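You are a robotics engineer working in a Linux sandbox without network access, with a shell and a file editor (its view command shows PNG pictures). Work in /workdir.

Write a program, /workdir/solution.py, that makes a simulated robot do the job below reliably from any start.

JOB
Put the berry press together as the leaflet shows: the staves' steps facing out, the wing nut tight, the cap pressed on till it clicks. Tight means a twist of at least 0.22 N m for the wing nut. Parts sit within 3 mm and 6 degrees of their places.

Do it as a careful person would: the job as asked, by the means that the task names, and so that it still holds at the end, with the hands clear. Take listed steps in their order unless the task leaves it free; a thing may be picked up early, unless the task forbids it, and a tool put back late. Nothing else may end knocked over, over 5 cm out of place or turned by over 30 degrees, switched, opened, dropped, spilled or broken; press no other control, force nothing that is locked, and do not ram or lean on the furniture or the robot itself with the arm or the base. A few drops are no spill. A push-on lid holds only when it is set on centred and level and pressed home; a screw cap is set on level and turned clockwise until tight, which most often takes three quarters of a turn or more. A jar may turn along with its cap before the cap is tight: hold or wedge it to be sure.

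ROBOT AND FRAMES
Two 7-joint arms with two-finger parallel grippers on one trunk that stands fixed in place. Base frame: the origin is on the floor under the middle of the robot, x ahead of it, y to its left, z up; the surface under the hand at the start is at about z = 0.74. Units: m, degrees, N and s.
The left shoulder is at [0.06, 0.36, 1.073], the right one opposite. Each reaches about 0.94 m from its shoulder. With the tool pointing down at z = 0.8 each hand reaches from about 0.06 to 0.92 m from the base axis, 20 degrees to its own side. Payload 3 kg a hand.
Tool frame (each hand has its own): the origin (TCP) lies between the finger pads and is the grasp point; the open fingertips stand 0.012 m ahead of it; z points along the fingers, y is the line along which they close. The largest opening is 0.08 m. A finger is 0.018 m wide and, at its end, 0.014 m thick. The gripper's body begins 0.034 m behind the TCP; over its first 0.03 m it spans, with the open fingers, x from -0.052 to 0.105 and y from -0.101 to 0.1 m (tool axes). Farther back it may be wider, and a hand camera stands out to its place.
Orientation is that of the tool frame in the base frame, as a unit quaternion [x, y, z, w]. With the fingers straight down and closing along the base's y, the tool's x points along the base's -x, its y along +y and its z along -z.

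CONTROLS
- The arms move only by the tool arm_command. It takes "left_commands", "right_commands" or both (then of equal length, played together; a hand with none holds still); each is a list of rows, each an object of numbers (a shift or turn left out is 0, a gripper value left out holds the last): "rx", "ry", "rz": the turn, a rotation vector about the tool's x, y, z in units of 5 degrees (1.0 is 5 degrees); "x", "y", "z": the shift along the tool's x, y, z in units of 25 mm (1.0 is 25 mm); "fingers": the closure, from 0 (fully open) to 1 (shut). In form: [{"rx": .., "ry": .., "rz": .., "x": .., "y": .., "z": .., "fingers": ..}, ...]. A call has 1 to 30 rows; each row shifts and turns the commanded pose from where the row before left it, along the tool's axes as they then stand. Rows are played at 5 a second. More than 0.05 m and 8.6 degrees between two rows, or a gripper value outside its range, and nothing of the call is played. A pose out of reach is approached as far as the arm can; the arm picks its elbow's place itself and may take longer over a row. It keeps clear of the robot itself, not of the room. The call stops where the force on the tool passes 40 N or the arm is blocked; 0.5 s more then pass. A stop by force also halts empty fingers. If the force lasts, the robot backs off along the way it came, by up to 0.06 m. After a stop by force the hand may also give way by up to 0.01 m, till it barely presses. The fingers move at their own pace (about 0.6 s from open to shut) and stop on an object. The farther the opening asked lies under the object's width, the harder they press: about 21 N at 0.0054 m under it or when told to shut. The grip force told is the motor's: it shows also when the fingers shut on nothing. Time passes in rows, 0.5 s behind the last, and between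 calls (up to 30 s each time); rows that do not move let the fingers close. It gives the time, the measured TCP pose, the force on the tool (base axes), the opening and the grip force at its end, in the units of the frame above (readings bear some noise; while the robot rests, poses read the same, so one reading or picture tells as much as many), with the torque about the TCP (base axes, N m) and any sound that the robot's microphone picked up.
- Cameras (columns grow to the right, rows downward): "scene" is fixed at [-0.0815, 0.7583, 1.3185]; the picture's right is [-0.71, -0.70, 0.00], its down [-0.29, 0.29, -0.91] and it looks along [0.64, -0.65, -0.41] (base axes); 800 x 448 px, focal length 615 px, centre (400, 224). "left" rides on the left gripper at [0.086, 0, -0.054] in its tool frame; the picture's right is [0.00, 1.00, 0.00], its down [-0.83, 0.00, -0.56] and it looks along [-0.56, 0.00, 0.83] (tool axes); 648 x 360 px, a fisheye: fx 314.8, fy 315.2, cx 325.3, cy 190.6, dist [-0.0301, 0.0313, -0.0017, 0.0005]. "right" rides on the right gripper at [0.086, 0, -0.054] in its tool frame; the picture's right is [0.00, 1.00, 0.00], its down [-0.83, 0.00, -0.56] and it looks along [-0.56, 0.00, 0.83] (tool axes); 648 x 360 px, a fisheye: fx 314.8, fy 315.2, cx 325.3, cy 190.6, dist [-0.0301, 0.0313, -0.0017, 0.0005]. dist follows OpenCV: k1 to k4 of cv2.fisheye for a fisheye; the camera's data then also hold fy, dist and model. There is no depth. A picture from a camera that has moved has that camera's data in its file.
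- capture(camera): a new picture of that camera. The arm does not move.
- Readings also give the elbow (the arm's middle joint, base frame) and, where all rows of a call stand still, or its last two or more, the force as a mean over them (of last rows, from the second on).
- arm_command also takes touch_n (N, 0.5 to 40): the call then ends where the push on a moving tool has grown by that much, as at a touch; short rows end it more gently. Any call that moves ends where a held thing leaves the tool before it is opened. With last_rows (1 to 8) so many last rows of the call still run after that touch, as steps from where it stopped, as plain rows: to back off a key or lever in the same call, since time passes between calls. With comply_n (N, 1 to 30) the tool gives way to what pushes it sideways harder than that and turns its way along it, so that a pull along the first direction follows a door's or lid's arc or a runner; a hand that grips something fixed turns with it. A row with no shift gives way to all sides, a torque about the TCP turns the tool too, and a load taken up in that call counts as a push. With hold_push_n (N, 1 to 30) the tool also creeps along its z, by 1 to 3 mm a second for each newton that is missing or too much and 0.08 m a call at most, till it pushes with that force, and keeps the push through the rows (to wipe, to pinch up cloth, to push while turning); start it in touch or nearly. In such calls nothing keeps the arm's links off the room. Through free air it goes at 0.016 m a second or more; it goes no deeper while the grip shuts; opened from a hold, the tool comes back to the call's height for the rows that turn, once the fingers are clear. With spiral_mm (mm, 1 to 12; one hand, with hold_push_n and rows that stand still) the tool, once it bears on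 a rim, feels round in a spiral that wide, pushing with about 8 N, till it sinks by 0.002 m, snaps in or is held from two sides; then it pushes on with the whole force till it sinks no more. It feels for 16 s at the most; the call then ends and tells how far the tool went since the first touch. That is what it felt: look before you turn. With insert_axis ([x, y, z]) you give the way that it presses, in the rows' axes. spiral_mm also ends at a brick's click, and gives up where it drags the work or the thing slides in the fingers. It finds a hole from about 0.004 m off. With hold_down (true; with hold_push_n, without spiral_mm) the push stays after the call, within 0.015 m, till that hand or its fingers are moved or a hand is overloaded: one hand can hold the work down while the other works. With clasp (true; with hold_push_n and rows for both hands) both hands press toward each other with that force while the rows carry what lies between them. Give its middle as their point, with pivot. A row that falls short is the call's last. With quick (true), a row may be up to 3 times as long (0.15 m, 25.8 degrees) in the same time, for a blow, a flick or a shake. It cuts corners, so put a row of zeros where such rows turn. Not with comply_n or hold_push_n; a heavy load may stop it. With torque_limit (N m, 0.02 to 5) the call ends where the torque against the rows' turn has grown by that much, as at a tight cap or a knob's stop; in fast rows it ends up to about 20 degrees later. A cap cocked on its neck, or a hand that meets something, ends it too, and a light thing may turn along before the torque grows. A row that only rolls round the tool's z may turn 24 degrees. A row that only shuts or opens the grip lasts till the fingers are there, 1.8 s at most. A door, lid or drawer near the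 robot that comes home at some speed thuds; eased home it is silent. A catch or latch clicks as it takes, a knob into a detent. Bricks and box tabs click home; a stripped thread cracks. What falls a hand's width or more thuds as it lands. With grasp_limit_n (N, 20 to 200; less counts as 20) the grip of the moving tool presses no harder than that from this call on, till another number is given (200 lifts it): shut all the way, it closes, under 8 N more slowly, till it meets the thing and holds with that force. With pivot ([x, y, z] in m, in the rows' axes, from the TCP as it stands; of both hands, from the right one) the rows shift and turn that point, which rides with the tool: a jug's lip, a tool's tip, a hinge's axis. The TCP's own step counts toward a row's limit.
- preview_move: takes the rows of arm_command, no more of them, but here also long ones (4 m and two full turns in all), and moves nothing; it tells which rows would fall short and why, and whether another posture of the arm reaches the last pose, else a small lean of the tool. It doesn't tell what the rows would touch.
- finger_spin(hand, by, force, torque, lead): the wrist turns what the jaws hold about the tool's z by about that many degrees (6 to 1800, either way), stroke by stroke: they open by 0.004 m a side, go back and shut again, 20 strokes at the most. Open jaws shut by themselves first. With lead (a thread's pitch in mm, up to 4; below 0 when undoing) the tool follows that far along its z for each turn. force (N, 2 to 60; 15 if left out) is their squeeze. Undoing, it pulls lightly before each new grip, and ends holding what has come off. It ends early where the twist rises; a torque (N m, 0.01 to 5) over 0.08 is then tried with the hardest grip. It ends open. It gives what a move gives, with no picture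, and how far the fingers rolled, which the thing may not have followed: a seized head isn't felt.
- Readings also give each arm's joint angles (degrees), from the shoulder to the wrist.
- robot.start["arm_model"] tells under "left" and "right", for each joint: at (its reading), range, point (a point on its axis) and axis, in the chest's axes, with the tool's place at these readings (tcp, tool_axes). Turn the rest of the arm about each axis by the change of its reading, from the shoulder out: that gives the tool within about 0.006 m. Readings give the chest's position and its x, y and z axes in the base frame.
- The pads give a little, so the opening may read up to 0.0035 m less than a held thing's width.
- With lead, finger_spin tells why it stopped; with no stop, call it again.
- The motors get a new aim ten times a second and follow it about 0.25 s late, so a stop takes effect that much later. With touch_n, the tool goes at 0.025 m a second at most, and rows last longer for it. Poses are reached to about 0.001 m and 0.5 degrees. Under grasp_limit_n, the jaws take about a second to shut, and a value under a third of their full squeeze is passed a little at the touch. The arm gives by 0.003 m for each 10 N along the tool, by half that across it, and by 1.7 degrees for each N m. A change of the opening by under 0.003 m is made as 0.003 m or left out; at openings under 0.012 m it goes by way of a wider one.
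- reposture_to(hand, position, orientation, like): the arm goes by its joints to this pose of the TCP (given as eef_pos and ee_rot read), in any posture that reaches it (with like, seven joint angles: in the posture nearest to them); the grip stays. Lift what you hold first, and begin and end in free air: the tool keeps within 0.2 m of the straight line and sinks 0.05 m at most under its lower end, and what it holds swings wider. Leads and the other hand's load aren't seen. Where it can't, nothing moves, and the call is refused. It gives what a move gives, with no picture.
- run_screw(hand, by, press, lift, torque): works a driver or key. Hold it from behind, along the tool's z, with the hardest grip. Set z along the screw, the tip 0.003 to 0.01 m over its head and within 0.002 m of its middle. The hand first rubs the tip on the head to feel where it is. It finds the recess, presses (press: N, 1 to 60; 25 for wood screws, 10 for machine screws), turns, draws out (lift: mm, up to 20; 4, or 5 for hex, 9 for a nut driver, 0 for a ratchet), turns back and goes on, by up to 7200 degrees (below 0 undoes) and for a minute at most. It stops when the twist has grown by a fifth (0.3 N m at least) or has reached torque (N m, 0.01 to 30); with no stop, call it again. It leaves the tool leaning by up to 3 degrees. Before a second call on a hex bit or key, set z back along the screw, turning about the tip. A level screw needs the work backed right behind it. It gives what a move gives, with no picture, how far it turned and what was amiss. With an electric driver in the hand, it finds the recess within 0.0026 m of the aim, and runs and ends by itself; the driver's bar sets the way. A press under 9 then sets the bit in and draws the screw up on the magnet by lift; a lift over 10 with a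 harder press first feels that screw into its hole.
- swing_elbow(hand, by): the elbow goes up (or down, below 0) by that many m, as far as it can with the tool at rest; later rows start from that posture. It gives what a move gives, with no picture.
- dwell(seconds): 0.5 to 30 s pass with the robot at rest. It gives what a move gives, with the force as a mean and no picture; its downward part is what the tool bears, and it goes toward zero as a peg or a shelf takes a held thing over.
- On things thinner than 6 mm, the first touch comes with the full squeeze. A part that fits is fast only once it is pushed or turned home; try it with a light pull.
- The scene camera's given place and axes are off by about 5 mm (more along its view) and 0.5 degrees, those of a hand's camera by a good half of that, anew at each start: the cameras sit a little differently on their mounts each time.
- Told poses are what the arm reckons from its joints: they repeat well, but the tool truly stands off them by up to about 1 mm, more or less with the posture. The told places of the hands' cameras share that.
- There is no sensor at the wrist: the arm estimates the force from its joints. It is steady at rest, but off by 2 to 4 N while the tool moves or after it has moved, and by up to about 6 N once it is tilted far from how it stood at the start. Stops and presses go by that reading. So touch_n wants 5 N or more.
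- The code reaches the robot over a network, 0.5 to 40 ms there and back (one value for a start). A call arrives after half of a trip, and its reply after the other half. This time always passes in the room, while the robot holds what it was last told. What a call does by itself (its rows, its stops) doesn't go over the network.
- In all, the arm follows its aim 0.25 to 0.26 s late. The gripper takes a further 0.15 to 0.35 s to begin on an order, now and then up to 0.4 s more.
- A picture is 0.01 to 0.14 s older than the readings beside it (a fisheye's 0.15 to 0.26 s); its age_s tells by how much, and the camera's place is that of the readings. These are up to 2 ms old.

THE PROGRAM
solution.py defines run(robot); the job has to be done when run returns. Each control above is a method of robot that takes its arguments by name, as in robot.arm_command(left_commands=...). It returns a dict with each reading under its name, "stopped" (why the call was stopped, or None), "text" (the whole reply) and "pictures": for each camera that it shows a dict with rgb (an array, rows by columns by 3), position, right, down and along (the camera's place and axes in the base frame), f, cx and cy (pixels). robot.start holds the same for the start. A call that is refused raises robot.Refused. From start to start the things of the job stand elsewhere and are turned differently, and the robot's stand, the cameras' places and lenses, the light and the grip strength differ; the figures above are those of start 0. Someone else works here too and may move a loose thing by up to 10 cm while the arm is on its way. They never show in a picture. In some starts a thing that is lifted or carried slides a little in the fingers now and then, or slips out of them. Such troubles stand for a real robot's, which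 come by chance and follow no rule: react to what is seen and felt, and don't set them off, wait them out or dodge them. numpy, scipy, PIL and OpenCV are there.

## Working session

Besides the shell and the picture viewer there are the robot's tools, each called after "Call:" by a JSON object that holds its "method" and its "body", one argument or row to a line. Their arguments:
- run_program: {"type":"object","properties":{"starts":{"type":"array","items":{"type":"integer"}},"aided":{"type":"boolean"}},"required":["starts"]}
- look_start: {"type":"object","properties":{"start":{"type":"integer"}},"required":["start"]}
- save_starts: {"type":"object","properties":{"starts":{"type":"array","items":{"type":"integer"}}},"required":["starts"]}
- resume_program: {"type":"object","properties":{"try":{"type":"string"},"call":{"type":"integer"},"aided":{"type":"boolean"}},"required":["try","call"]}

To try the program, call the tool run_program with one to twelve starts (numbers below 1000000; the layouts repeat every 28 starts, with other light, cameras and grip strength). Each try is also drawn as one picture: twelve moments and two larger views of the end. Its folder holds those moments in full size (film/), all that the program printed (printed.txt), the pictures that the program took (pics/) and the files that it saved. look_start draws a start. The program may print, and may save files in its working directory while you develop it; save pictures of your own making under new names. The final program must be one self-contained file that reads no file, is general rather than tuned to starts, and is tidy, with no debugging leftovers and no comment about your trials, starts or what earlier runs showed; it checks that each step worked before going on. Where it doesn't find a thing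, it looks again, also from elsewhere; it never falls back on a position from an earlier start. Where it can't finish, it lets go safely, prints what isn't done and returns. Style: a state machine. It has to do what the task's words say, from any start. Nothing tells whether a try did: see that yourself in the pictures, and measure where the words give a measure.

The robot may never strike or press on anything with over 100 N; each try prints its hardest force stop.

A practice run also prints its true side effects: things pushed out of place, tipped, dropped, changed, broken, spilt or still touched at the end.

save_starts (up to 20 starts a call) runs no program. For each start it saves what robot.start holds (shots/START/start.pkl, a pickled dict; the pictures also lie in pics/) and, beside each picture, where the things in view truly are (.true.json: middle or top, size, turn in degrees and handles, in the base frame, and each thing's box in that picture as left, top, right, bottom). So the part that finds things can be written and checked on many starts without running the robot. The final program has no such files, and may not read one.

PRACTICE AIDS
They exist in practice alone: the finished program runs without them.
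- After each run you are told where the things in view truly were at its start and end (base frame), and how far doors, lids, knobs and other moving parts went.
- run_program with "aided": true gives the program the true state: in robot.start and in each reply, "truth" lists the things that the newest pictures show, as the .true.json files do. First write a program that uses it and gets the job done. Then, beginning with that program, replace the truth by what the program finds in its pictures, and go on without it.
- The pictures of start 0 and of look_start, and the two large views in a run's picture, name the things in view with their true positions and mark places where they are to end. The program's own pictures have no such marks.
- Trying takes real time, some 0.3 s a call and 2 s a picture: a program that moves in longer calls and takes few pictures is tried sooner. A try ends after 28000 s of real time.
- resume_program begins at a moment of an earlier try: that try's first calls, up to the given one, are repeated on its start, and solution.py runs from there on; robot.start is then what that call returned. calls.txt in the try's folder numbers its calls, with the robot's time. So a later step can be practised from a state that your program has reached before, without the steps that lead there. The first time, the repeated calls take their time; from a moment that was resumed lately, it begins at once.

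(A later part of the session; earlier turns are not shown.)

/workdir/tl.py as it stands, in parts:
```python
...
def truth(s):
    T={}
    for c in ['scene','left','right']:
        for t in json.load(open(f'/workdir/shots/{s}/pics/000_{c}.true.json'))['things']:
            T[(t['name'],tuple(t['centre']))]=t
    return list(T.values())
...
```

```bash
cd /workdir; ls; cat ex.py; cat solution.py; cat src/a_head.py src/b_shape.py
```

```text
__pycache__
camlib.py
ex.py
g1.py
g2.py
geo.py
m5.pkl
m5b.pkl
m5c.pkl
mont.py
pics
runs
shots
solution.py
src
start0
tl.py
import numpy as np, time, os, sys, pickle
from scipy.spatial.transform import Rotation as Rot
DOWN=np.diag([-1.,1,-1])
def Rz(a): return Rot.from_euler('z',a,degrees=True).as_matrix()
def Ry(a): return Rot.from_euler('y',a,degrees=True).as_matrix()
def Rx(a): return Rot.from_euler('x',a,degrees=True).as_matrix()
np.set_printoptions(suppress=True,precision=4,linewidth=200)
class X:
    def __init__(s,robot): s.b=robot; s.r=robot.start; s.n=0
    def pose(s,h): r=s.r; return np.array(r[h+'_eef_pos']),Rot.from_quat(r[h+'_ee_rot']).as_matrix()
    def show(s,h,tag=''):
        r=s.r; print(tag,r['clock'],r['stopped'],np.array(r[h+'_eef_pos']),'F',r[h+'_wrist_force'],'T',r[h+'_torque'],'op',r[h+'_opening'],r[h+'_grasp_force'],'J',r[h+'_joint angles'],{k:v for k,v in r.items() if not k.startswith(('left','right','chest','clock','text','truth','pictures','stopped','arm_model'))})
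    def move(s,h,p,R=None,step=0.04,still=1,fingers=None,**kw):
        p0,R0=s.pose(h); p=np.array(p,float); R=R0 if R is None else R
        rv=Rot.from_matrix(R0.T@R).as_rotvec()
        n=int(max(1,np.ceil(np.linalg.norm(p-p0)/step),np.ceil(np.degrees(np.linalg.norm(rv))/8)))
        rows=[]
        for i in range(n):
            Ri=R0@Rot.from_rotvec(rv*i/n).as_matrix()
            d=Ri.T@(p-p0)/n/0.025; w=np.degrees(rv)/n/5
            rows.append(dict(x=d[0],y=d[1],z=d[2],rx=w[0],ry=w[1],rz=w[2]))
            if fingers is not None: rows[-1]['fingers']=fingers
        rows+=[dict(x=0)]*still
        while rows:
            s.r=s.b.arm_command(**{h+'_commands':[{k:float(v) for k,v in x.items()} for x in rows[:30]]},**kw); rows=rows[30:]
            if s.r['stopped'] and 'as was asked' not in s.r['stopped']: s.show(h); raise SystemExit
            if s.r['stopped']: break
        p1,R1=s.pose(h)
        s.show(h,f'move err {(p1-p).round(4)} {np.degrees(Rot.from_matrix(R.T@R1).as_rotvec()).round(2)}')
        return s.r
    def rows(s,h,rows,**kw):
        s.r=s.b.arm_command(**{h+'_commands':rows},**kw); s.show(h,'rows'); return s.r
    def grip(s,h,w,**kw):
        return s.rows(h,[dict(fingers=1-w/0.08)]+[dict(x=0.)]*3,**kw)
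    def cap(s,h,tag=None):
        r=s.b.capture(camera=h); p=r['pictures'][h]
        print('cap',s.n,tag,p['position'],p['along'],p['age_s'])
        pickle.dump(dict(pic=p,truth=r.get('truth'),r={k:v for k,v in s.r.items() if k not in('pictures','truth')},hand=h),open(f'cap_{s.n:03d}_{tag}.pkl','wb')); s.n+=1
        return r
    def dwell(s,t=0.5): s.r=s.b.dwell(seconds=t)
CAMP=np.array([0.086,0,-0.054]); CAMA=np.array([-0.5622,0,0.827])
def aim(target,dist,yaw,tilt):
    """tool pose whose camera looks at target; tilt: turn about tool y (positive: camera looks more level)"""
    R=Rz(yaw)@Ry(-tilt)@DOWN
    return np.array(target)-R@(CAMP+dist*CAMA),R
def RR(yaw,tilt=0): return Rz(yaw)@Ry(tilt)@DOWN
def dirv(a): return np.array([np.cos(np.radians(a)),np.sin(np.radians(a)),0])
class Y(X):
    def __init__(s,robot,yt=None):
        super().__init__(robot); s.c={h:s.pose(h)[0] for h in('left','right')}; s.yt=yt or {'left':np.zeros(2),'right':np.zeros(2)}
    def go(s,h,p=None,yaw=None,tilt=None,step=0.04,still=0,w=None,**kw):
        p0=s.c[h]; p=p0 if p is None else np.array(p,float); a0=np.array(s.yt[h],float); a=np.array([a0[0] if yaw is None else yaw,a0[1] if tilt is None else tilt],float)
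        n=int(max(1,np.ceil(np.linalg.norm(p-p0)/step),np.ceil(np.linalg.norm(a-a0)/8)))
        rows=[]
        for i in range(n):
            Ra=RR(*(a0+(a-a0)*i/n)); Rb=RR(*(a0+(a-a0)*(i+1)/n)); d=Ra.T@(p-p0)/n/0.025; r=np.degrees(Rot.from_matrix(Ra.T@Rb).as_rotvec())/5
            rows.append(dict(x=d[0],y=d[1],z=d[2],rx=r[0],ry=r[1],rz=r[2]))
            if w is not None: rows[-1]['fingers']=1-w/0.08
        rows+=[dict(x=0)]*still
        while rows:
            s.r=s.b.arm_command(**{h+'_commands':[{k:float(v) for k,v in x.items()} for x in rows[:30]]},**kw); rows=rows[30:]
            if s.r['stopped'] and 'as was asked' not in s.r['stopped']: s.show(h); raise SystemExit
            if s.r['stopped']: break
        p1,R1=s.pose(h); s.c[h]=p; s.yt[h]=a
        if s.r['stopped']:
            u=(p-p0)/(np.linalg.norm(p-p0)+1e-9); s.c[h]=p0+u*((p1-p0)@u)
        s.show(h,f'go err {((p1-p)*1000).round(1)} {np.degrees(Rot.from_matrix(RR(*a).T@R1).as_rotvec()).round(2)}')
        return s.r
    def z(s,h,z,**kw): return s.go(h,[s.c[h][0],s.c[h][1],z],**kw)
OFFS={'left':np.array([0.0007,-0.0004,0]),'right':np.array([0.0004,0.001,0])}
B=np.array([0.68,0.05,0.74])
import sys; sys.path.insert(0,'/workdir')
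from ex import *
def run(robot):
    x=Y(robot); h='left'
    x.go('right',[0.4,-0.4,1.2])
    x.go(h,[0.68,0.05,1.1])
    for yaw in [20,40,50,60,70,80,60,30,0,-60,-120,-160,-180,-190,-200,-210,-220,-200,-180,-120,-60,0]:
        print('YAW',yaw,end=' '); x.go(h,yaw=yaw,still=2)
    for yaw in [0,-45,-90,-135,-165]:
        x.go(h,yaw=yaw,tilt=0)
        for tilt in (40,-40):
            print('YAW',yaw,tilt,end=' '); x.go(h,tilt=tilt,still=2)
    x.go(h,tilt=0); x.go(h,yaw=0)
    for p in [(0.8,0.3,1.1),(0.85,0.3,1.05),(0.4,0.2,1.05),(0.5,-0.15,1.1),(0.6,0.5,1.1),(0.68,0.05,1.1)]:
        print('P',p,end=' '); x.go(h,p,still=2)
    print(x.r['text'])
    r=robot.swing_elbow(hand=h,by=-0.05); print(r['text'])
    x.r=r; x.go(h,yaw=-30,still=10)
    print(robot.preview_move(left_commands=[dict(x=-16)])['text'])
    print(robot.preview_move(left_commands=[dict(rz=-30)])['text'])
"""Puts the berry press together as its leaflet shows.

The hand cameras are calibrated on the press's base, and every part is found by fitting its shape to the pictures.
A state machine takes the parts in the leaflet's order: find, pick, carry, fit, check.
"""
import itertools
import re

import cv2
import numpy as np
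from scipy import ndimage
from scipy.spatial.transform import Rotation

MM = 0.001
TABLE_Z = 0.74
UP = np.array([0.0, 0.0, 1.0])


# ---------------------------------------------------------------- poses (4 x 4 matrices)

def turn(axis, degrees):
    return Rotation.from_euler(axis, degrees, degrees=True).as_matrix()


def pose(position=(0, 0, 0), axes=None):
    matrix = np.eye(4)
    matrix[:3, 3] = position
    if axes is not None:
        matrix[:3, :3] = axes
    return matrix


def flat_pose(x, y, z, yaw=0.0):
    return pose((x, y, z), turn("z", yaw))


def twist(six):
    """The pose for a shift (m) and a rotation vector (rad)."""
    return pose(six[:3], Rotation.from_rotvec(six[3:]).as_matrix())


def inverse(matrix):
    axes = matrix[:3, :3].T
    return pose(-axes @ matrix[:3, 3], axes)


def apply(matrix, points):
    return np.asarray(points, float) @ matrix[:3, :3].T + matrix[:3, 3]


def shifted(matrix, shift):
    return pose(matrix[:3, 3] + shift, matrix[:3, :3])


def yaw_of(matrix):
    return float(np.degrees(np.arctan2(matrix[1, 0], matrix[0, 0])))


def tilt_of(matrix):
    return float(np.degrees(np.arccos(np.clip(matrix[2, 2], -1, 1))))


def angle_between(a, b):
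    return float(np.degrees(np.arccos(np.clip((np.trace(a[:3, :3].T @ b[:3, :3]) - 1) / 2, -1, 1))))


def wrap(degrees, period=360.0):
    return (degrees + period / 2) % period - period / 2


def norm(vectors):
    return np.linalg.norm(vectors, axis=-1)


def unit(vectors):
    return vectors / (norm(vectors)[..., None] + 1e-12)


# ---------------------------------------------------------------- shapes (built in mm, kept in m)

def lathe(profile, sides=24):
    """The faces of a solid of revolution. The profile (apothem, z) runs counter-clockwise; a flat side faces +x."""
    angles = (np.arange(sides) + 0.5) * 2 * np.pi / sides
    stretch = 1 / np.cos(np.pi / sides) if sides <= 8 else 2 / (1 + np.cos(np.pi / sides))
    rim = np.stack([np.cos(angles), np.sin(angles), 0 * angles], 1) * stretch
    rings = [rim * r + UP * z for r, z in profile]
    faces = []
    for (r0, _), (r1, _), low, high in zip(profile, profile[1:] + profile[:1], rings, rings[1:] + rings[:1]):
        if r0 and r1:
            faces += [np.array([low[k - 1], low[k], high[k], high[k - 1]]) for k in range(sides)]
        elif r0 or r1:
            faces.append(low if r0 else high[::-1])
    return faces


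def prism(outline, y0, y1):
    """The faces of an outline (x, z; counter-clockwise, star-shaped from its first corner) drawn out along y."""
    front, back = (np.array([(x, y, z) for x, z in outline], float) for y in (y0, y1))
    sides = [np.array([front[k], front[k - 1], back[k - 1], back[k]]) for k in range(len(outline))]
    return sides + [front, back[::-1]]


def box(x0, x1, y0, y1, z0, z1):
    return prism([(x0, z0), (x1, z0), (x1, z1), (x0, z1)], y0, y1)


def turned(faces, *yaws):
    return [face @ turn("z", yaw).T for yaw in yaws for face in faces]


class Shape:
    """A solid as flat faces, with its edges and the two face normals at each."""

    def __init__(self, faces):
        faces = [face * MM for face in faces]
        self.triangles = np.array([(f[0], f[k], f[k + 1]) for f in faces for k in range(1, len(f) - 1)])
        self.corners = np.unique(np.round(np.concatenate(faces), 6), axis=0)
        open_edges, ends, normals = {}, [], []
        for face in faces:
            normal = np.cross(face, np.roll(face, -1, 0)).sum(0)
            normal = normal / norm(normal)
            keys = [tuple(np.round(corner, 7)) for corner in face]
            for k in range(len(face)):
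                other = open_edges.pop((keys[k], keys[k - 1]), None)
                if other is None:
                    open_edges[keys[k - 1], keys[k]] = normal
                elif normal @ other < 0.9999:
                    ends.append((face[k - 1], face[k]))
                    normals.append((normal, other))
        self.ends, self.normals = np.array(ends), np.array(normals)
        self.sharp = (self.normals[:, 0] * self.normals[:, 1]).sum(1) < 0.8
        self.middle = (self.corners.min(0) + self.corners.max(0)) / 2
        self.radius = norm(self.corners - self.middle).max()

    def hit(self, origin, rays):
        """How far along each ray (in its own lengths) this solid is met; inf where it isn't."""
        reach = np.full(len(rays), np.inf)
        to_middle = self.middle - origin
        near = np.flatnonzero(norm(np.cross(unit(rays), to_middle)) < self.radius)
        if len(near):
            a, b, c = (self.triangles - origin).transpose(1, 0, 2)
            volume = (a * np.cross(b, c)).sum(1)
            a, b, c, volume = (v[volume < 0] for v in (a, b, c, volume))
            u, v, w = (rays[near] @ np.cross(p, q).T for p, q in ((a, b), (b, c), (c, a)))
            inside = (u <= 0) & (v <= 0) & (w <= 0)
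            reach[near] = np.where(inside, volume / np.minimum(u + v + w, -1e-30), np.inf).min(1, initial=np.inf)
        return reach


def first_hit(solids, origin, rays):
    """The nearest hit of each ray among solids, given as (shape, pose)."""
    reach = np.full(len(rays), np.inf)
    for shape, where in solids:
        reach = np.minimum(reach, shape.hit(apply(inverse(where), origin), rays @ where[:3, :3]))
    return reach
```

```bash
cd /workdir; cat camlib.py geo.py tl.py mont.py; ls runs; python -c "
import tl,json
print(json.dumps(tl.truth(0),indent=0)[:3000])"
```

```text
import json,numpy as np,cv2
from PIL import Image
class Cam:
    def __init__(s,d,rgb=None):
        s.p=np.array(d['position'],float); R=np.array([d['right'],d['down'],d['along']],float).T
        u,_,vt=np.linalg.svd(R); s.R=u@vt
        s.f=np.array([d['f'],d.get('fy',d['f'])]); s.c=np.array([d['cx'],d['cy']]); s.k=d.get('dist'); s.rgb=d.get('rgb',rgb)
    def proj(s,P):
        q=(np.asarray(P,float)-s.p)@s.R
        if s.k is None: return q[...,:2]/q[...,2:]*s.f+s.c
        r=np.hypot(q[...,0],q[...,1])+1e-12; t=np.arctan2(r,q[...,2]); t2=t*t; k=s.k
        td=t*(1+t2*(k[0]+t2*(k[1]+t2*(k[2]+t2*k[3]))))
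        return q[...,:2]*(td/r)[...,None]*s.f+s.c
    def ray(s,uv):
        m=(np.asarray(uv,float)-s.c)/s.f
        if s.k is None:
            d=np.concatenate([m,np.ones(m.shape[:-1]+(1,))],-1); d/=np.linalg.norm(d,axis=-1,keepdims=True); return d@s.R.T
        td=np.linalg.norm(m,axis=-1)+1e-12; t=td.copy(); k=s.k
        for _ in range(8):
            t2=t*t; t=td/(1+t2*(k[0]+t2*(k[1]+t2*(k[2]+t2*k[3]))))
        d=np.concatenate([m*(np.sin(t)/td)[...,None],np.cos(t)[...,None]],-1); return d@s.R.T
    def plane(s,uv,z):
        d=s.ray(uv); return s.p+d*((z-s.p[2])/d[...,2])[...,None]
def load(f):
    f=f.replace('.png','')
    return Cam(json.load(open(f+'.json')),np.array(Image.open(f+'.png').convert('RGB')))
def tri(obs):
    A=np.zeros((3,3));b=np.zeros(3)
    for c,uv in obs:
        d=c.ray(np.array(uv,float)); M=np.eye(3)-np.outer(d,d); A+=M; b+=M@c.p
    X=np.linalg.solve(A,b); return X,[np.round(c.proj(X)-uv,1) for c,uv in obs]
def ortho(c,o,u,v,half,res):
    g=np.arange(-half,half,res)+res/2
    P=np.array(o)+g[None,:,None]*np.array(u)+g[:,None,None]*np.array(v)
    uv=c.proj(P).astype(np.float32)
    return cv2.remap(c.rgb,uv[...,0],uv[...,1],cv2.INTER_CUBIC)
import pickle,glob
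def caps(run,tag='',hand=None):
    out=[]
    for f in sorted(glob.glob(f'/workdir/runs/{run}*/cap_*{tag}.pkl')):
        d=pickle.load(open(f,'rb'))
        if hand and d['hand']!=hand: continue
        c=Cam(d['pic']); c.d=d; c.name=f; out.append(c)
    return out
# dev: measure dimensions
import sys,pickle,glob
exec(open('/workdir/src/a_head.py').read()); exec(open('/workdir/src/b_shape.py').read())
from camlib import Cam,caps
from mont import mont
from scipy.optimize import least_squares
np.set_printoptions(suppress=True,precision=3,linewidth=200)
def campose(c): return pose(c.p,c.R)
def proj(c,T,P):
    c2=Cam.__new__(Cam); c2.__dict__=dict(c.__dict__); c2.p=T[:3,3]; c2.R=T[:3,:3]; return c2.proj(P)
def samples(c,T,shape,W,spacing=4,extra=()):
    o=apply(inverse(W),T[:3,3]); mid=shape.ends.mean(1); f=((o-mid)[:,None]*shape.normals).sum(2)>0
    contour=f[:,0]!=f[:,1]; use=np.flatnonzero(contour|(f.all(1)&shape.sharp))
    uv=proj(c,T,apply(W,shape.ends[use])); L=norm(uv[:,1]-uv[:,0]); n=np.maximum(1,np.round(L/spacing)).astype(int)*(L>1.5)
    e=np.repeat(use,n); t=np.concatenate([(np.arange(k)+.5)/k for k in n if k])
    P=shape.ends[e,0]*(1-t[:,None])+shape.ends[e,1]*t[:,None]
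    rays=P-o; vis=shape.hit(o,rays)*norm(rays)>norm(rays)-0.0006
    vis&=first_hit(extra,T[:3,3],apply(W,P)-T[:3,3])>1
    uv=proj(c,T,apply(W,P)); vis&=(uv[:,0]>8)&(uv[:,0]<640)&(uv[:,1]>8)&(uv[:,1]<352)&~((uv[:,1]>255)&((abs(uv[:,0]-150)<85)|(abs(uv[:,0]-505)<75)))
    return e[vis],t[vis]
def pts(shape,e,t): return shape.ends[e,0]*(1-t[:,None])+shape.ends[e,1]*t[:,None]
def measure(c,T,shape,W,e,t,rng):
    uv=proj(c,T,apply(W,pts(shape,e,t))); d=unit(proj(c,T,apply(W,pts(shape,e,t+0.01)))-uv); n=d[:,::-1]*[1,-1]
    s=np.arange(-rng-1,rng+1.01,0.25); img=cv2.GaussianBlur(c.rgb.astype(np.float32),(0,0),0.5); prof=0
    for k in (-1,0,1):
        q=(uv[:,None]+s[None,:,None]*n[:,None]+k*d[:,None]+OFF).astype(np.float32); prof=prof+cv2.remap(img,q[...,0],q[...,1],cv2.INTER_CUBIC)/3
    g=norm(prof[:,6:]-prof[:,:-6])/1.5; s=s[3:-3]
    pk=(g[:,1:-1]>=g[:,:-2])&(g[:,1:-1]>g[:,2:]); sc=np.where(pk,g[:,1:-1]*np.exp(-0.5*(s[1:-1]/(0.7*rng))**2),0); k=sc.argmax(1)+1; i=np.arange(len(k))
    a,b,cc=g[i,k-1],g[i,k],g[i,k+1]; off=s[k]+0.25*0.5*(a-cc)/np.minimum(a-2*b+cc,-1e-6); w=np.clip((b-3)/8,0,1)*(sc.max(1)>0)
    off=np.clip(off,-rng-1,rng+1)
    return uv+n*off[:,None],n,w
OFF=0.0
def fit(C,build,dims,W0,free,mounts,fitmount=False,rngs=(6,4,3,2,2,1.5),dof=(0,1,5),draw=None,zoom=3):
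    dims=dict(dims); hands=sorted(set(c.d['hand'] for c in C)); W=W0.copy()
    for rng in rngs:
        sh=build(dims); obs=[]
        for c in C:
            T=campose(c)@twist(mounts[c.d['hand']]); e,t=samples(c,T,sh,W); obs.append((e,t)+measure(c,T,sh,W,e,t,rng))
        cache={}
        def unpack(x):
            d=dict(dims); d.update({k:dims[k]+v for k,v in zip(free,x)}); x=x[len(free):]; s=np.zeros(6); s[list(dof)]=x[:len(dof)]; x=x[len(dof):]
            m={h:mounts[h]+(x[6*i:6*i+6]*[MM,MM,MM,.01,.01,.01] if fitmount else 0) for i,h in enumerate(hands)}
            return d,W@twist(s*[MM,MM,MM,.01,.01,.01]),m
        def res(x):
            d,W1,m=unpack(x); key=tuple(d.values())
            if key not in cache: cache[key]=build(d)
            s=cache[key]; out=[]
            for c,(e,t,q,n,w) in zip(C,obs): out.append(((proj(c,campose(c)@twist(m[c.d['hand']]),apply(W1,pts(s,e,t)))-q)*n).sum(1)*w)
            return np.concatenate(out+[x*0.3])
        N=len(free)+len(dof)+6*len(hands)*fitmount
        def jac(x):
            r0=res(x); return np.stack([(res(x+0.01*v)-r0)/0.01 for v in np.eye(N)],1)
        r=least_squares(res,np.zeros(N),jac,loss='cauchy',f_scale=rng/4,max_nfev=5); dims,W,m=unpack(r.x); mounts.update(m)
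    print('med res',np.median(abs(r.fun)).round(3),'pos',W[:3,3]*1000,'yaw',round(yaw_of(W),2),'tilt',round(tilt_of(W),2),{k:round(float(dims[k]),2) for k in free})
    if fitmount: print({h:(m[:3]*1000,np.degrees(m[3:])) for h,m in mounts.items()})
    if draw:
        ims=[]; sh=build(dims)
        for c in [C[i] for i in draw]:
            T=campose(c)@twist(mounts[c.d['hand']]); e,t=samples(c,T,sh,W,2); uv=proj(c,T,apply(W,pts(sh,e,t)))+OFF
            im=cv2.resize(c.rgb,None,fx=zoom,fy=zoom,interpolation=cv2.INTER_CUBIC); p=np.round((uv+0.5)*zoom-0.5).astype(int)
            for a,b in p: im[b:b+2,a:a+2]=(0,255,255)
            lo=np.maximum(p.min(0)-20,0);hi=p.max(0)+20; ims.append(im[lo[1]:hi[1],lo[0]:hi[0]])
        mont(ims,'/workdir/pics/a.png',min(3,len(ims)),1)
    return dims,W
def base(d):
    f=lathe([(0,d['zb']),(d['ro2'],d['zb']),(d['ro'],d['zr']),(d['ri'],d['zr']),(d['ri2'],d['zf']),(0,d['zf'])],48)
    f+=lathe([(0,d['zf']+.01),(d['b'],d['zf']+.01),(d['b2'],d['zt']),(0,d['zt'])],8)
    f+=lathe([(0,d['zt']+.01),(d['rs'],d['zt']+.01),(d['rs'],d['zs']-2),(d['rs']-1.2,d['zs']),(0,d['zs'])],16)
    return Shape(f)
def base(d):
    f=lathe([(0,d['zb']),(d['ro2'],d['zb']),(d['ro'],d['zr']),(d['ri'],d['zr']),(d['ri2'],d['zf']),(0,d['zf'])],48)
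    f+=lathe([(0,d['zf']+.01),(d['b'],d['zf']+.01),(d['b'],d['zm']),(d['b2'],d['zt']),(0,d['zt'])],8)
    f+=lathe([(0,d['zt']+.01),(d['rs'],d['zt']+.01),(d['rs'],d['zc']),(d['rt'],d['zs']),(0,d['zs'])],16)
    s=Shape(f); s.sharp=(s.normals[:,0]*s.normals[:,1]).sum(1)<0.9; return s
def stave(d):
    a=-d['t']/2
    s=Shape(prism([(a,0),(-a,0),(-a,d['zs']),(a+d['tt'],d['zs']),(a+d['tt'],d['zc']),(a+d['tc'],d['h']),(a,d['h'])][::1][-1:]+[(a,0),(-a,0),(-a,d['zs']),(a+d['tt'],d['zs']),(a+d['tt'],d['zc']),(a+d['tc'],d['h'])],-d['w']/2,d['w']/2)); return s
def ring(d):
    f=lathe([(d['ri'],0),(d['ro'],0),(d['ro'],d['h']),(d['mo'],d['h']),(d['po'],d['zc']),(d['po'],d['zf']),(d['pi'],d['zf']),(d['pi'],d['zc']),(d['mi'],d['h']),(d['ri'],d['h'])],8)
    return Shape(f)
def hoop(d):
    f=lathe([(d['ri'],0),(d['ro'],0),(d['ro'],d['h']),(d['ri'],d['h'])],8)
    f+=turned(box(d['ro']+.01,d['l'],-d['w']/2,d['w']/2,d['z0'],d['z1']),0,180)
    return Shape(f)
def plate(d): return Shape(lathe([(d['ri'],0),(d['ro'],0),(d['ro'],d['t']),(d['rh'],d['t']),(d['rh'],d['h']),(d['ri'],d['h'])],32))
def tube(d): return Shape(lathe([(d['ri'],0),(d['ro'],0),(d['ro'],d['h']),(d['ri'],d['h'])],32))
def cap(d): return Shape(lathe([(0,0),(d['ro'],0),(d['ro'],d['zc']),(d['rt'],d['h']),(0,d['h'])],24))
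def nut(d):
    f=lathe([(d['ri'],0),(d['ro'],0),(d['ro'],d['h']),(d['ri'],d['h'])],32)
    f+=turned(box(12,d['l'],-d['w']/2,d['w']/2,d['z0'],d['z1']),0,180)
    return Shape(f)
import json,pickle,numpy as np
def truth(s):
    T={}
    for c in ['scene','left','right']:
        for t in json.load(open(f'/workdir/shots/{s}/pics/000_{c}.true.json'))['things']:
            T[(t['name'],tuple(t['centre']))]=t
    return list(T.values())
def start(s): return pickle.load(open(f'/workdir/shots/{s}/start.pkl','rb'))
import sys
from PIL import Image, ImageDraw
def mont(files,out,cols=2,scale=1.5,rot=False,crop=None):
    ims=[Image.open(f).convert('RGB') if isinstance(f,str) else Image.fromarray(f) for f in files]
    if crop: ims=[m.crop(crop) for m in ims]
    if rot: ims=[m.rotate(180) for m in ims]
    ims=[m.resize((int(m.width*scale),int(m.height*scale)),Image.BICUBIC) for m in ims]
    w=max(m.width for m in ims);h=max(m.height for m in ims)
    W=Image.new('RGB',(w*cols,h*((len(ims)+cols-1)//cols)))
    for i,m in enumerate(ims):
        if isinstance(files[i],str): ImageDraw.Draw(m).text((3,3),'/'.join(files[i].split('/')[-3:]),fill=(255,255,0))
        W.paste(m,((i%cols)*w,(i//cols)*h))
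    W.save(out)
if __name__=='__main__':
    mont(sys.argv[4:],sys.argv[1],int(sys.argv[2]),float(sys.argv[3]))
003_start12
004_start0
005_start0
006_start0
007_start0
008_start0
[
{
"name": "socket ring",
"centre": [
0.56,
-0.305,
0.752
],
"size": [
0.129,
0.129,
0.024
],
"yaw": -166.0,
"tilt": 0,
"foot_top_z": [
0.74,
0.764
],
"box": [
171,
20,
272,
119
]
},
{
"name": "oak stave",
"centre": [
0.667,
0.504,
0.787
],
"size": [
0.011,
0.034,
0.095
],
"yaw": -9.0,
"tilt": 0,
"foot_top_z": [
0.74,
0.835
],
"box": [
611,
144,
648,
171
]
},
{
"name": "oak stave",
"centre": [
0.522,
0.37,
0.787
],
"size": [
0.011,
0.034,
0.095
],
"yaw": 137.0,
"tilt": 0,
"foot_top_z": [
0.74,
0.835
],
"box": [
595,
68,
636,
103
]
},
{
"name": "oak stave",
"centre": [
0.607,
0.316,
0.787
],
"size": [
0.011,
0.034,
0.095
],
"yaw": -87.0,
"tilt": 0,
"foot_top_z": [
0.74,
0.835
],
"box": [
565,
105,
608,
145
]
},
{
"name": "oak stave",
"centre": [
0.44,
0.362,
0.787
],
"size": [
0.011,
0.034,
0.095
],
"yaw": 178.0,
"tilt": 0,
"foot_top_z": [
0.74,
0.835
],
"box": [
597,
25,
651,
57
]
},
{
"name": "oak stave",
"centre": [
0.762,
0.141,
0.787
],
"size": [
0.011,
0.034,
0.095
],
"yaw": 115.0,
"tilt": 0,
"foot_top_z": [
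0.74,
0.835
],
"box": [
484,
184,
502,
221
]
},
{
"name": "oak stave",
"centre": [
0.82,
0.226,
0.787
],
"size": [
0.011,
0.034,
0.095
],
"yaw": -51.0,
"tilt": 0,
"foot_top_z": [
0.74,
0.835
],
"box": [
502,
199,
532,
242
]
},
{
"name": "oak stave",
"centre": [
0.558,
0.087,
0.787
],
"size": [
0.011,
0.034,
0.095
],
"yaw": -135.0,
"tilt": 0,
"foot_top_z": [
0.74,
0.835
],
"box": [
466,
61,
518,
103
]
},
{
"name": "oak stave",
"centre": [
0.833,
0.298,
0.787
],
"size": [
0.011,
0.034,
0.095
],
"yaw": 135.0,
"tilt": 0,
"foot_top_z": [
0.74,
0.835
],
"box": [
525,
203,
555,
246
]
},
{
"name": "top hoop",
"centre": [
0.756,
-0.132,
0.749
],
"size": [
0.177,
0.125,
0.018
],
"yaw": -64.0,
"tilt": 0,
"foot_top_z": [
0.74,
0.758
],
"box": [
289,
143,
388,
216
]
},
{
"name": "pressing plate",
"centre": [
0.616,
0.23,
0.766
],
"size": [
0.09,
0.09,
0.052
],
"yaw": -90.0,
"tilt": 0,
"foot_top_z": [
0.74,
0.792
],
"box": [
514,
86,
562,
142
]
},
{
"name": "spacer block",
"centre": [
0.483,
0.221,
0.752
],
"size": [
0.048,
0.048,
0.024
],
"yaw": -73.0,
"tilt": 0,
"foot_top_z": [
0.74,
0.764
],
"box": [
533,
23,
571,
62
]
},
{
"name": "spacer block",
"centre": [
0.621,
0.408,
0.752
],
"size": [
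0.048,
0.048,
0.024
],
"yaw": 150.0,
"tilt": 0,
"foot_top_z": [
0.74,
0.764
],
"box": [
594,
114,
613,
142
]
},
{
"name": "thrust washer",
"centre": [
0.772,
-0.328,
0.744
],
"size": [
0.038,
0.038,
0.008
],
"yaw": -21.0,
"tilt": 0,
"foot_top_z": [
0.74,
0.748
],
"box": [
216,
177,
238,
197
]
},
{
"name": "wing nut",
"centre": [
0.826,
-0.42,
0.75
],
"size": [
0.068,
0.032,
0.02
],
"yaw": -157.0,
"tilt": 0,
"foot_top_z": [
0.74,
0.76
],
"box": [
176,
197,
199,
228
]
},
{
"name": "spindle cap",
"centre": [
0.53,
-0.018,
0.749
],
"size": [
0.022,
0.022,
0.018
],
"yaw": -145.0,
"tilt": 0,
"foot_top_z": [
0.74,
0.758
],
"box": [
408,
41,
428,
58
]
}
]
```

```bash
cd /workdir; python mont.py pics/a.png 2 1.3 start0/pics/000_scene.png start0/pics/000_right.png start0/pics/000_left.png; cat runs/008_start0/printed.txt | cut -c1-220 | tail -40; ls runs/004_start0/pics | head -50
```

```text
left_mean force: [0.36, -0.59, -0.06]
left_torque: [0.26, 0.18, -0.02]
left_opening: 0.08
left_grasp_force: 0.1
left_joint angles: [-10.5, 19.3, 43.2, 100.6, -29.5, 48.1, 45.3]
left_elbow: [0.2289, 0.3339, 1.3509]
right_eef_pos: [0.4011, -0.399, 1.1998]
right_ee_rot: [0.0, 1.0, 0.0, 0.0]
right_wrist_force: [0.3, 0.6, 0.3]
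right_mean force: [0.27, 0.44, 0.31]
right_torque: [-0.05, 0.0, -0.01]
right_opening: 0.08
right_grasp_force: 0.0
right_joint angles: [7.2, -39.9, -9.9, 135.8, -6.4, 83.7, 0.3]
right_elbow: [-0.078, -0.3919, 1.3669]
left joints allow a turn about the tool's z of: [270.0, -80.0]
chest position: [-0.0001, 0.0002, 1.0731]
chest axes: [[1.0, -0.0001, 0.0], [0.0001, 1.0, 0.0], [0.0, 0.0, 1.0]]
clock: 100.9
left_eef_pos: [0.6799, 0.0497, 1.1002]
left_ee_rot: [0.002, 0.982, -0.018, 0.189]
left_wrist_force: [1.3, -0.6, 1.0]
left_torque: [0.26, 0.35, 0.0]
left_opening: 0.08
left_grasp_force: 0.0
left_joint angles: [-32.5, 39.0, 76.8, 98.0, -57.3, 61.4, 58.8]
left_elbow: [0.283, 0.407, 1.3069]
right_eef_pos: [0.4012, -0.3989, 1.1998]
right_ee_rot: [0.0, 1.0, 0.0, 0.0]
right_wrist_force: [0.3, 1.0, 0.4]
right_torque: [-0.06, 0.01, 0.03]
right_opening: 0.08
right_grasp_force: 0.1
right_joint angles: [7.2, -39.9, -9.9, 135.8, -6.4, 83.7, 0.3]
right_elbow: [-0.078, -0.3919, 1.3669]
chest position: [-0.0001, 0.0002, 1.0731]
chest axes: [[1.0, 0.0001, 0.0], [-0.0001, 1.0, 0.0], [0.0, 0.0, 1.0]]
go err [-0.5 -0.2 -0.1] [ -8.91 -19.45   0.08] 104.2 None [0.6795 0.0498 1.0999] F [1.5, -0.4, 1.2] T [0.22, 0.21, 0.13] op 0.08 0.1 J [-33.3, 42.2, 79.8, 97.5, -60.4, 64.2, 30.0] {}
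left hand would fall short: row 1 (row 1: the arm is stretched; short by 0.254 m and 0.0 degrees; no clear posture reaches the last pose from here)
every row is in reach
000_left.json
000_left.png
000_right.json
000_right.png
000_scene.json
000_scene.png
003_left.json
003_left.png
006_left.json
006_left.png
008_left.json
008_left.png
010_left.json
010_left.png
014_left.json
014_left.png
016_left.json
016_left.png
022_right.json
022_right.png
024_right.json
024_right.png
029_right.json
029_right.png
033_right.json
033_right.png
035_right.json
035_right.png
039_right.json
039_right.png
```

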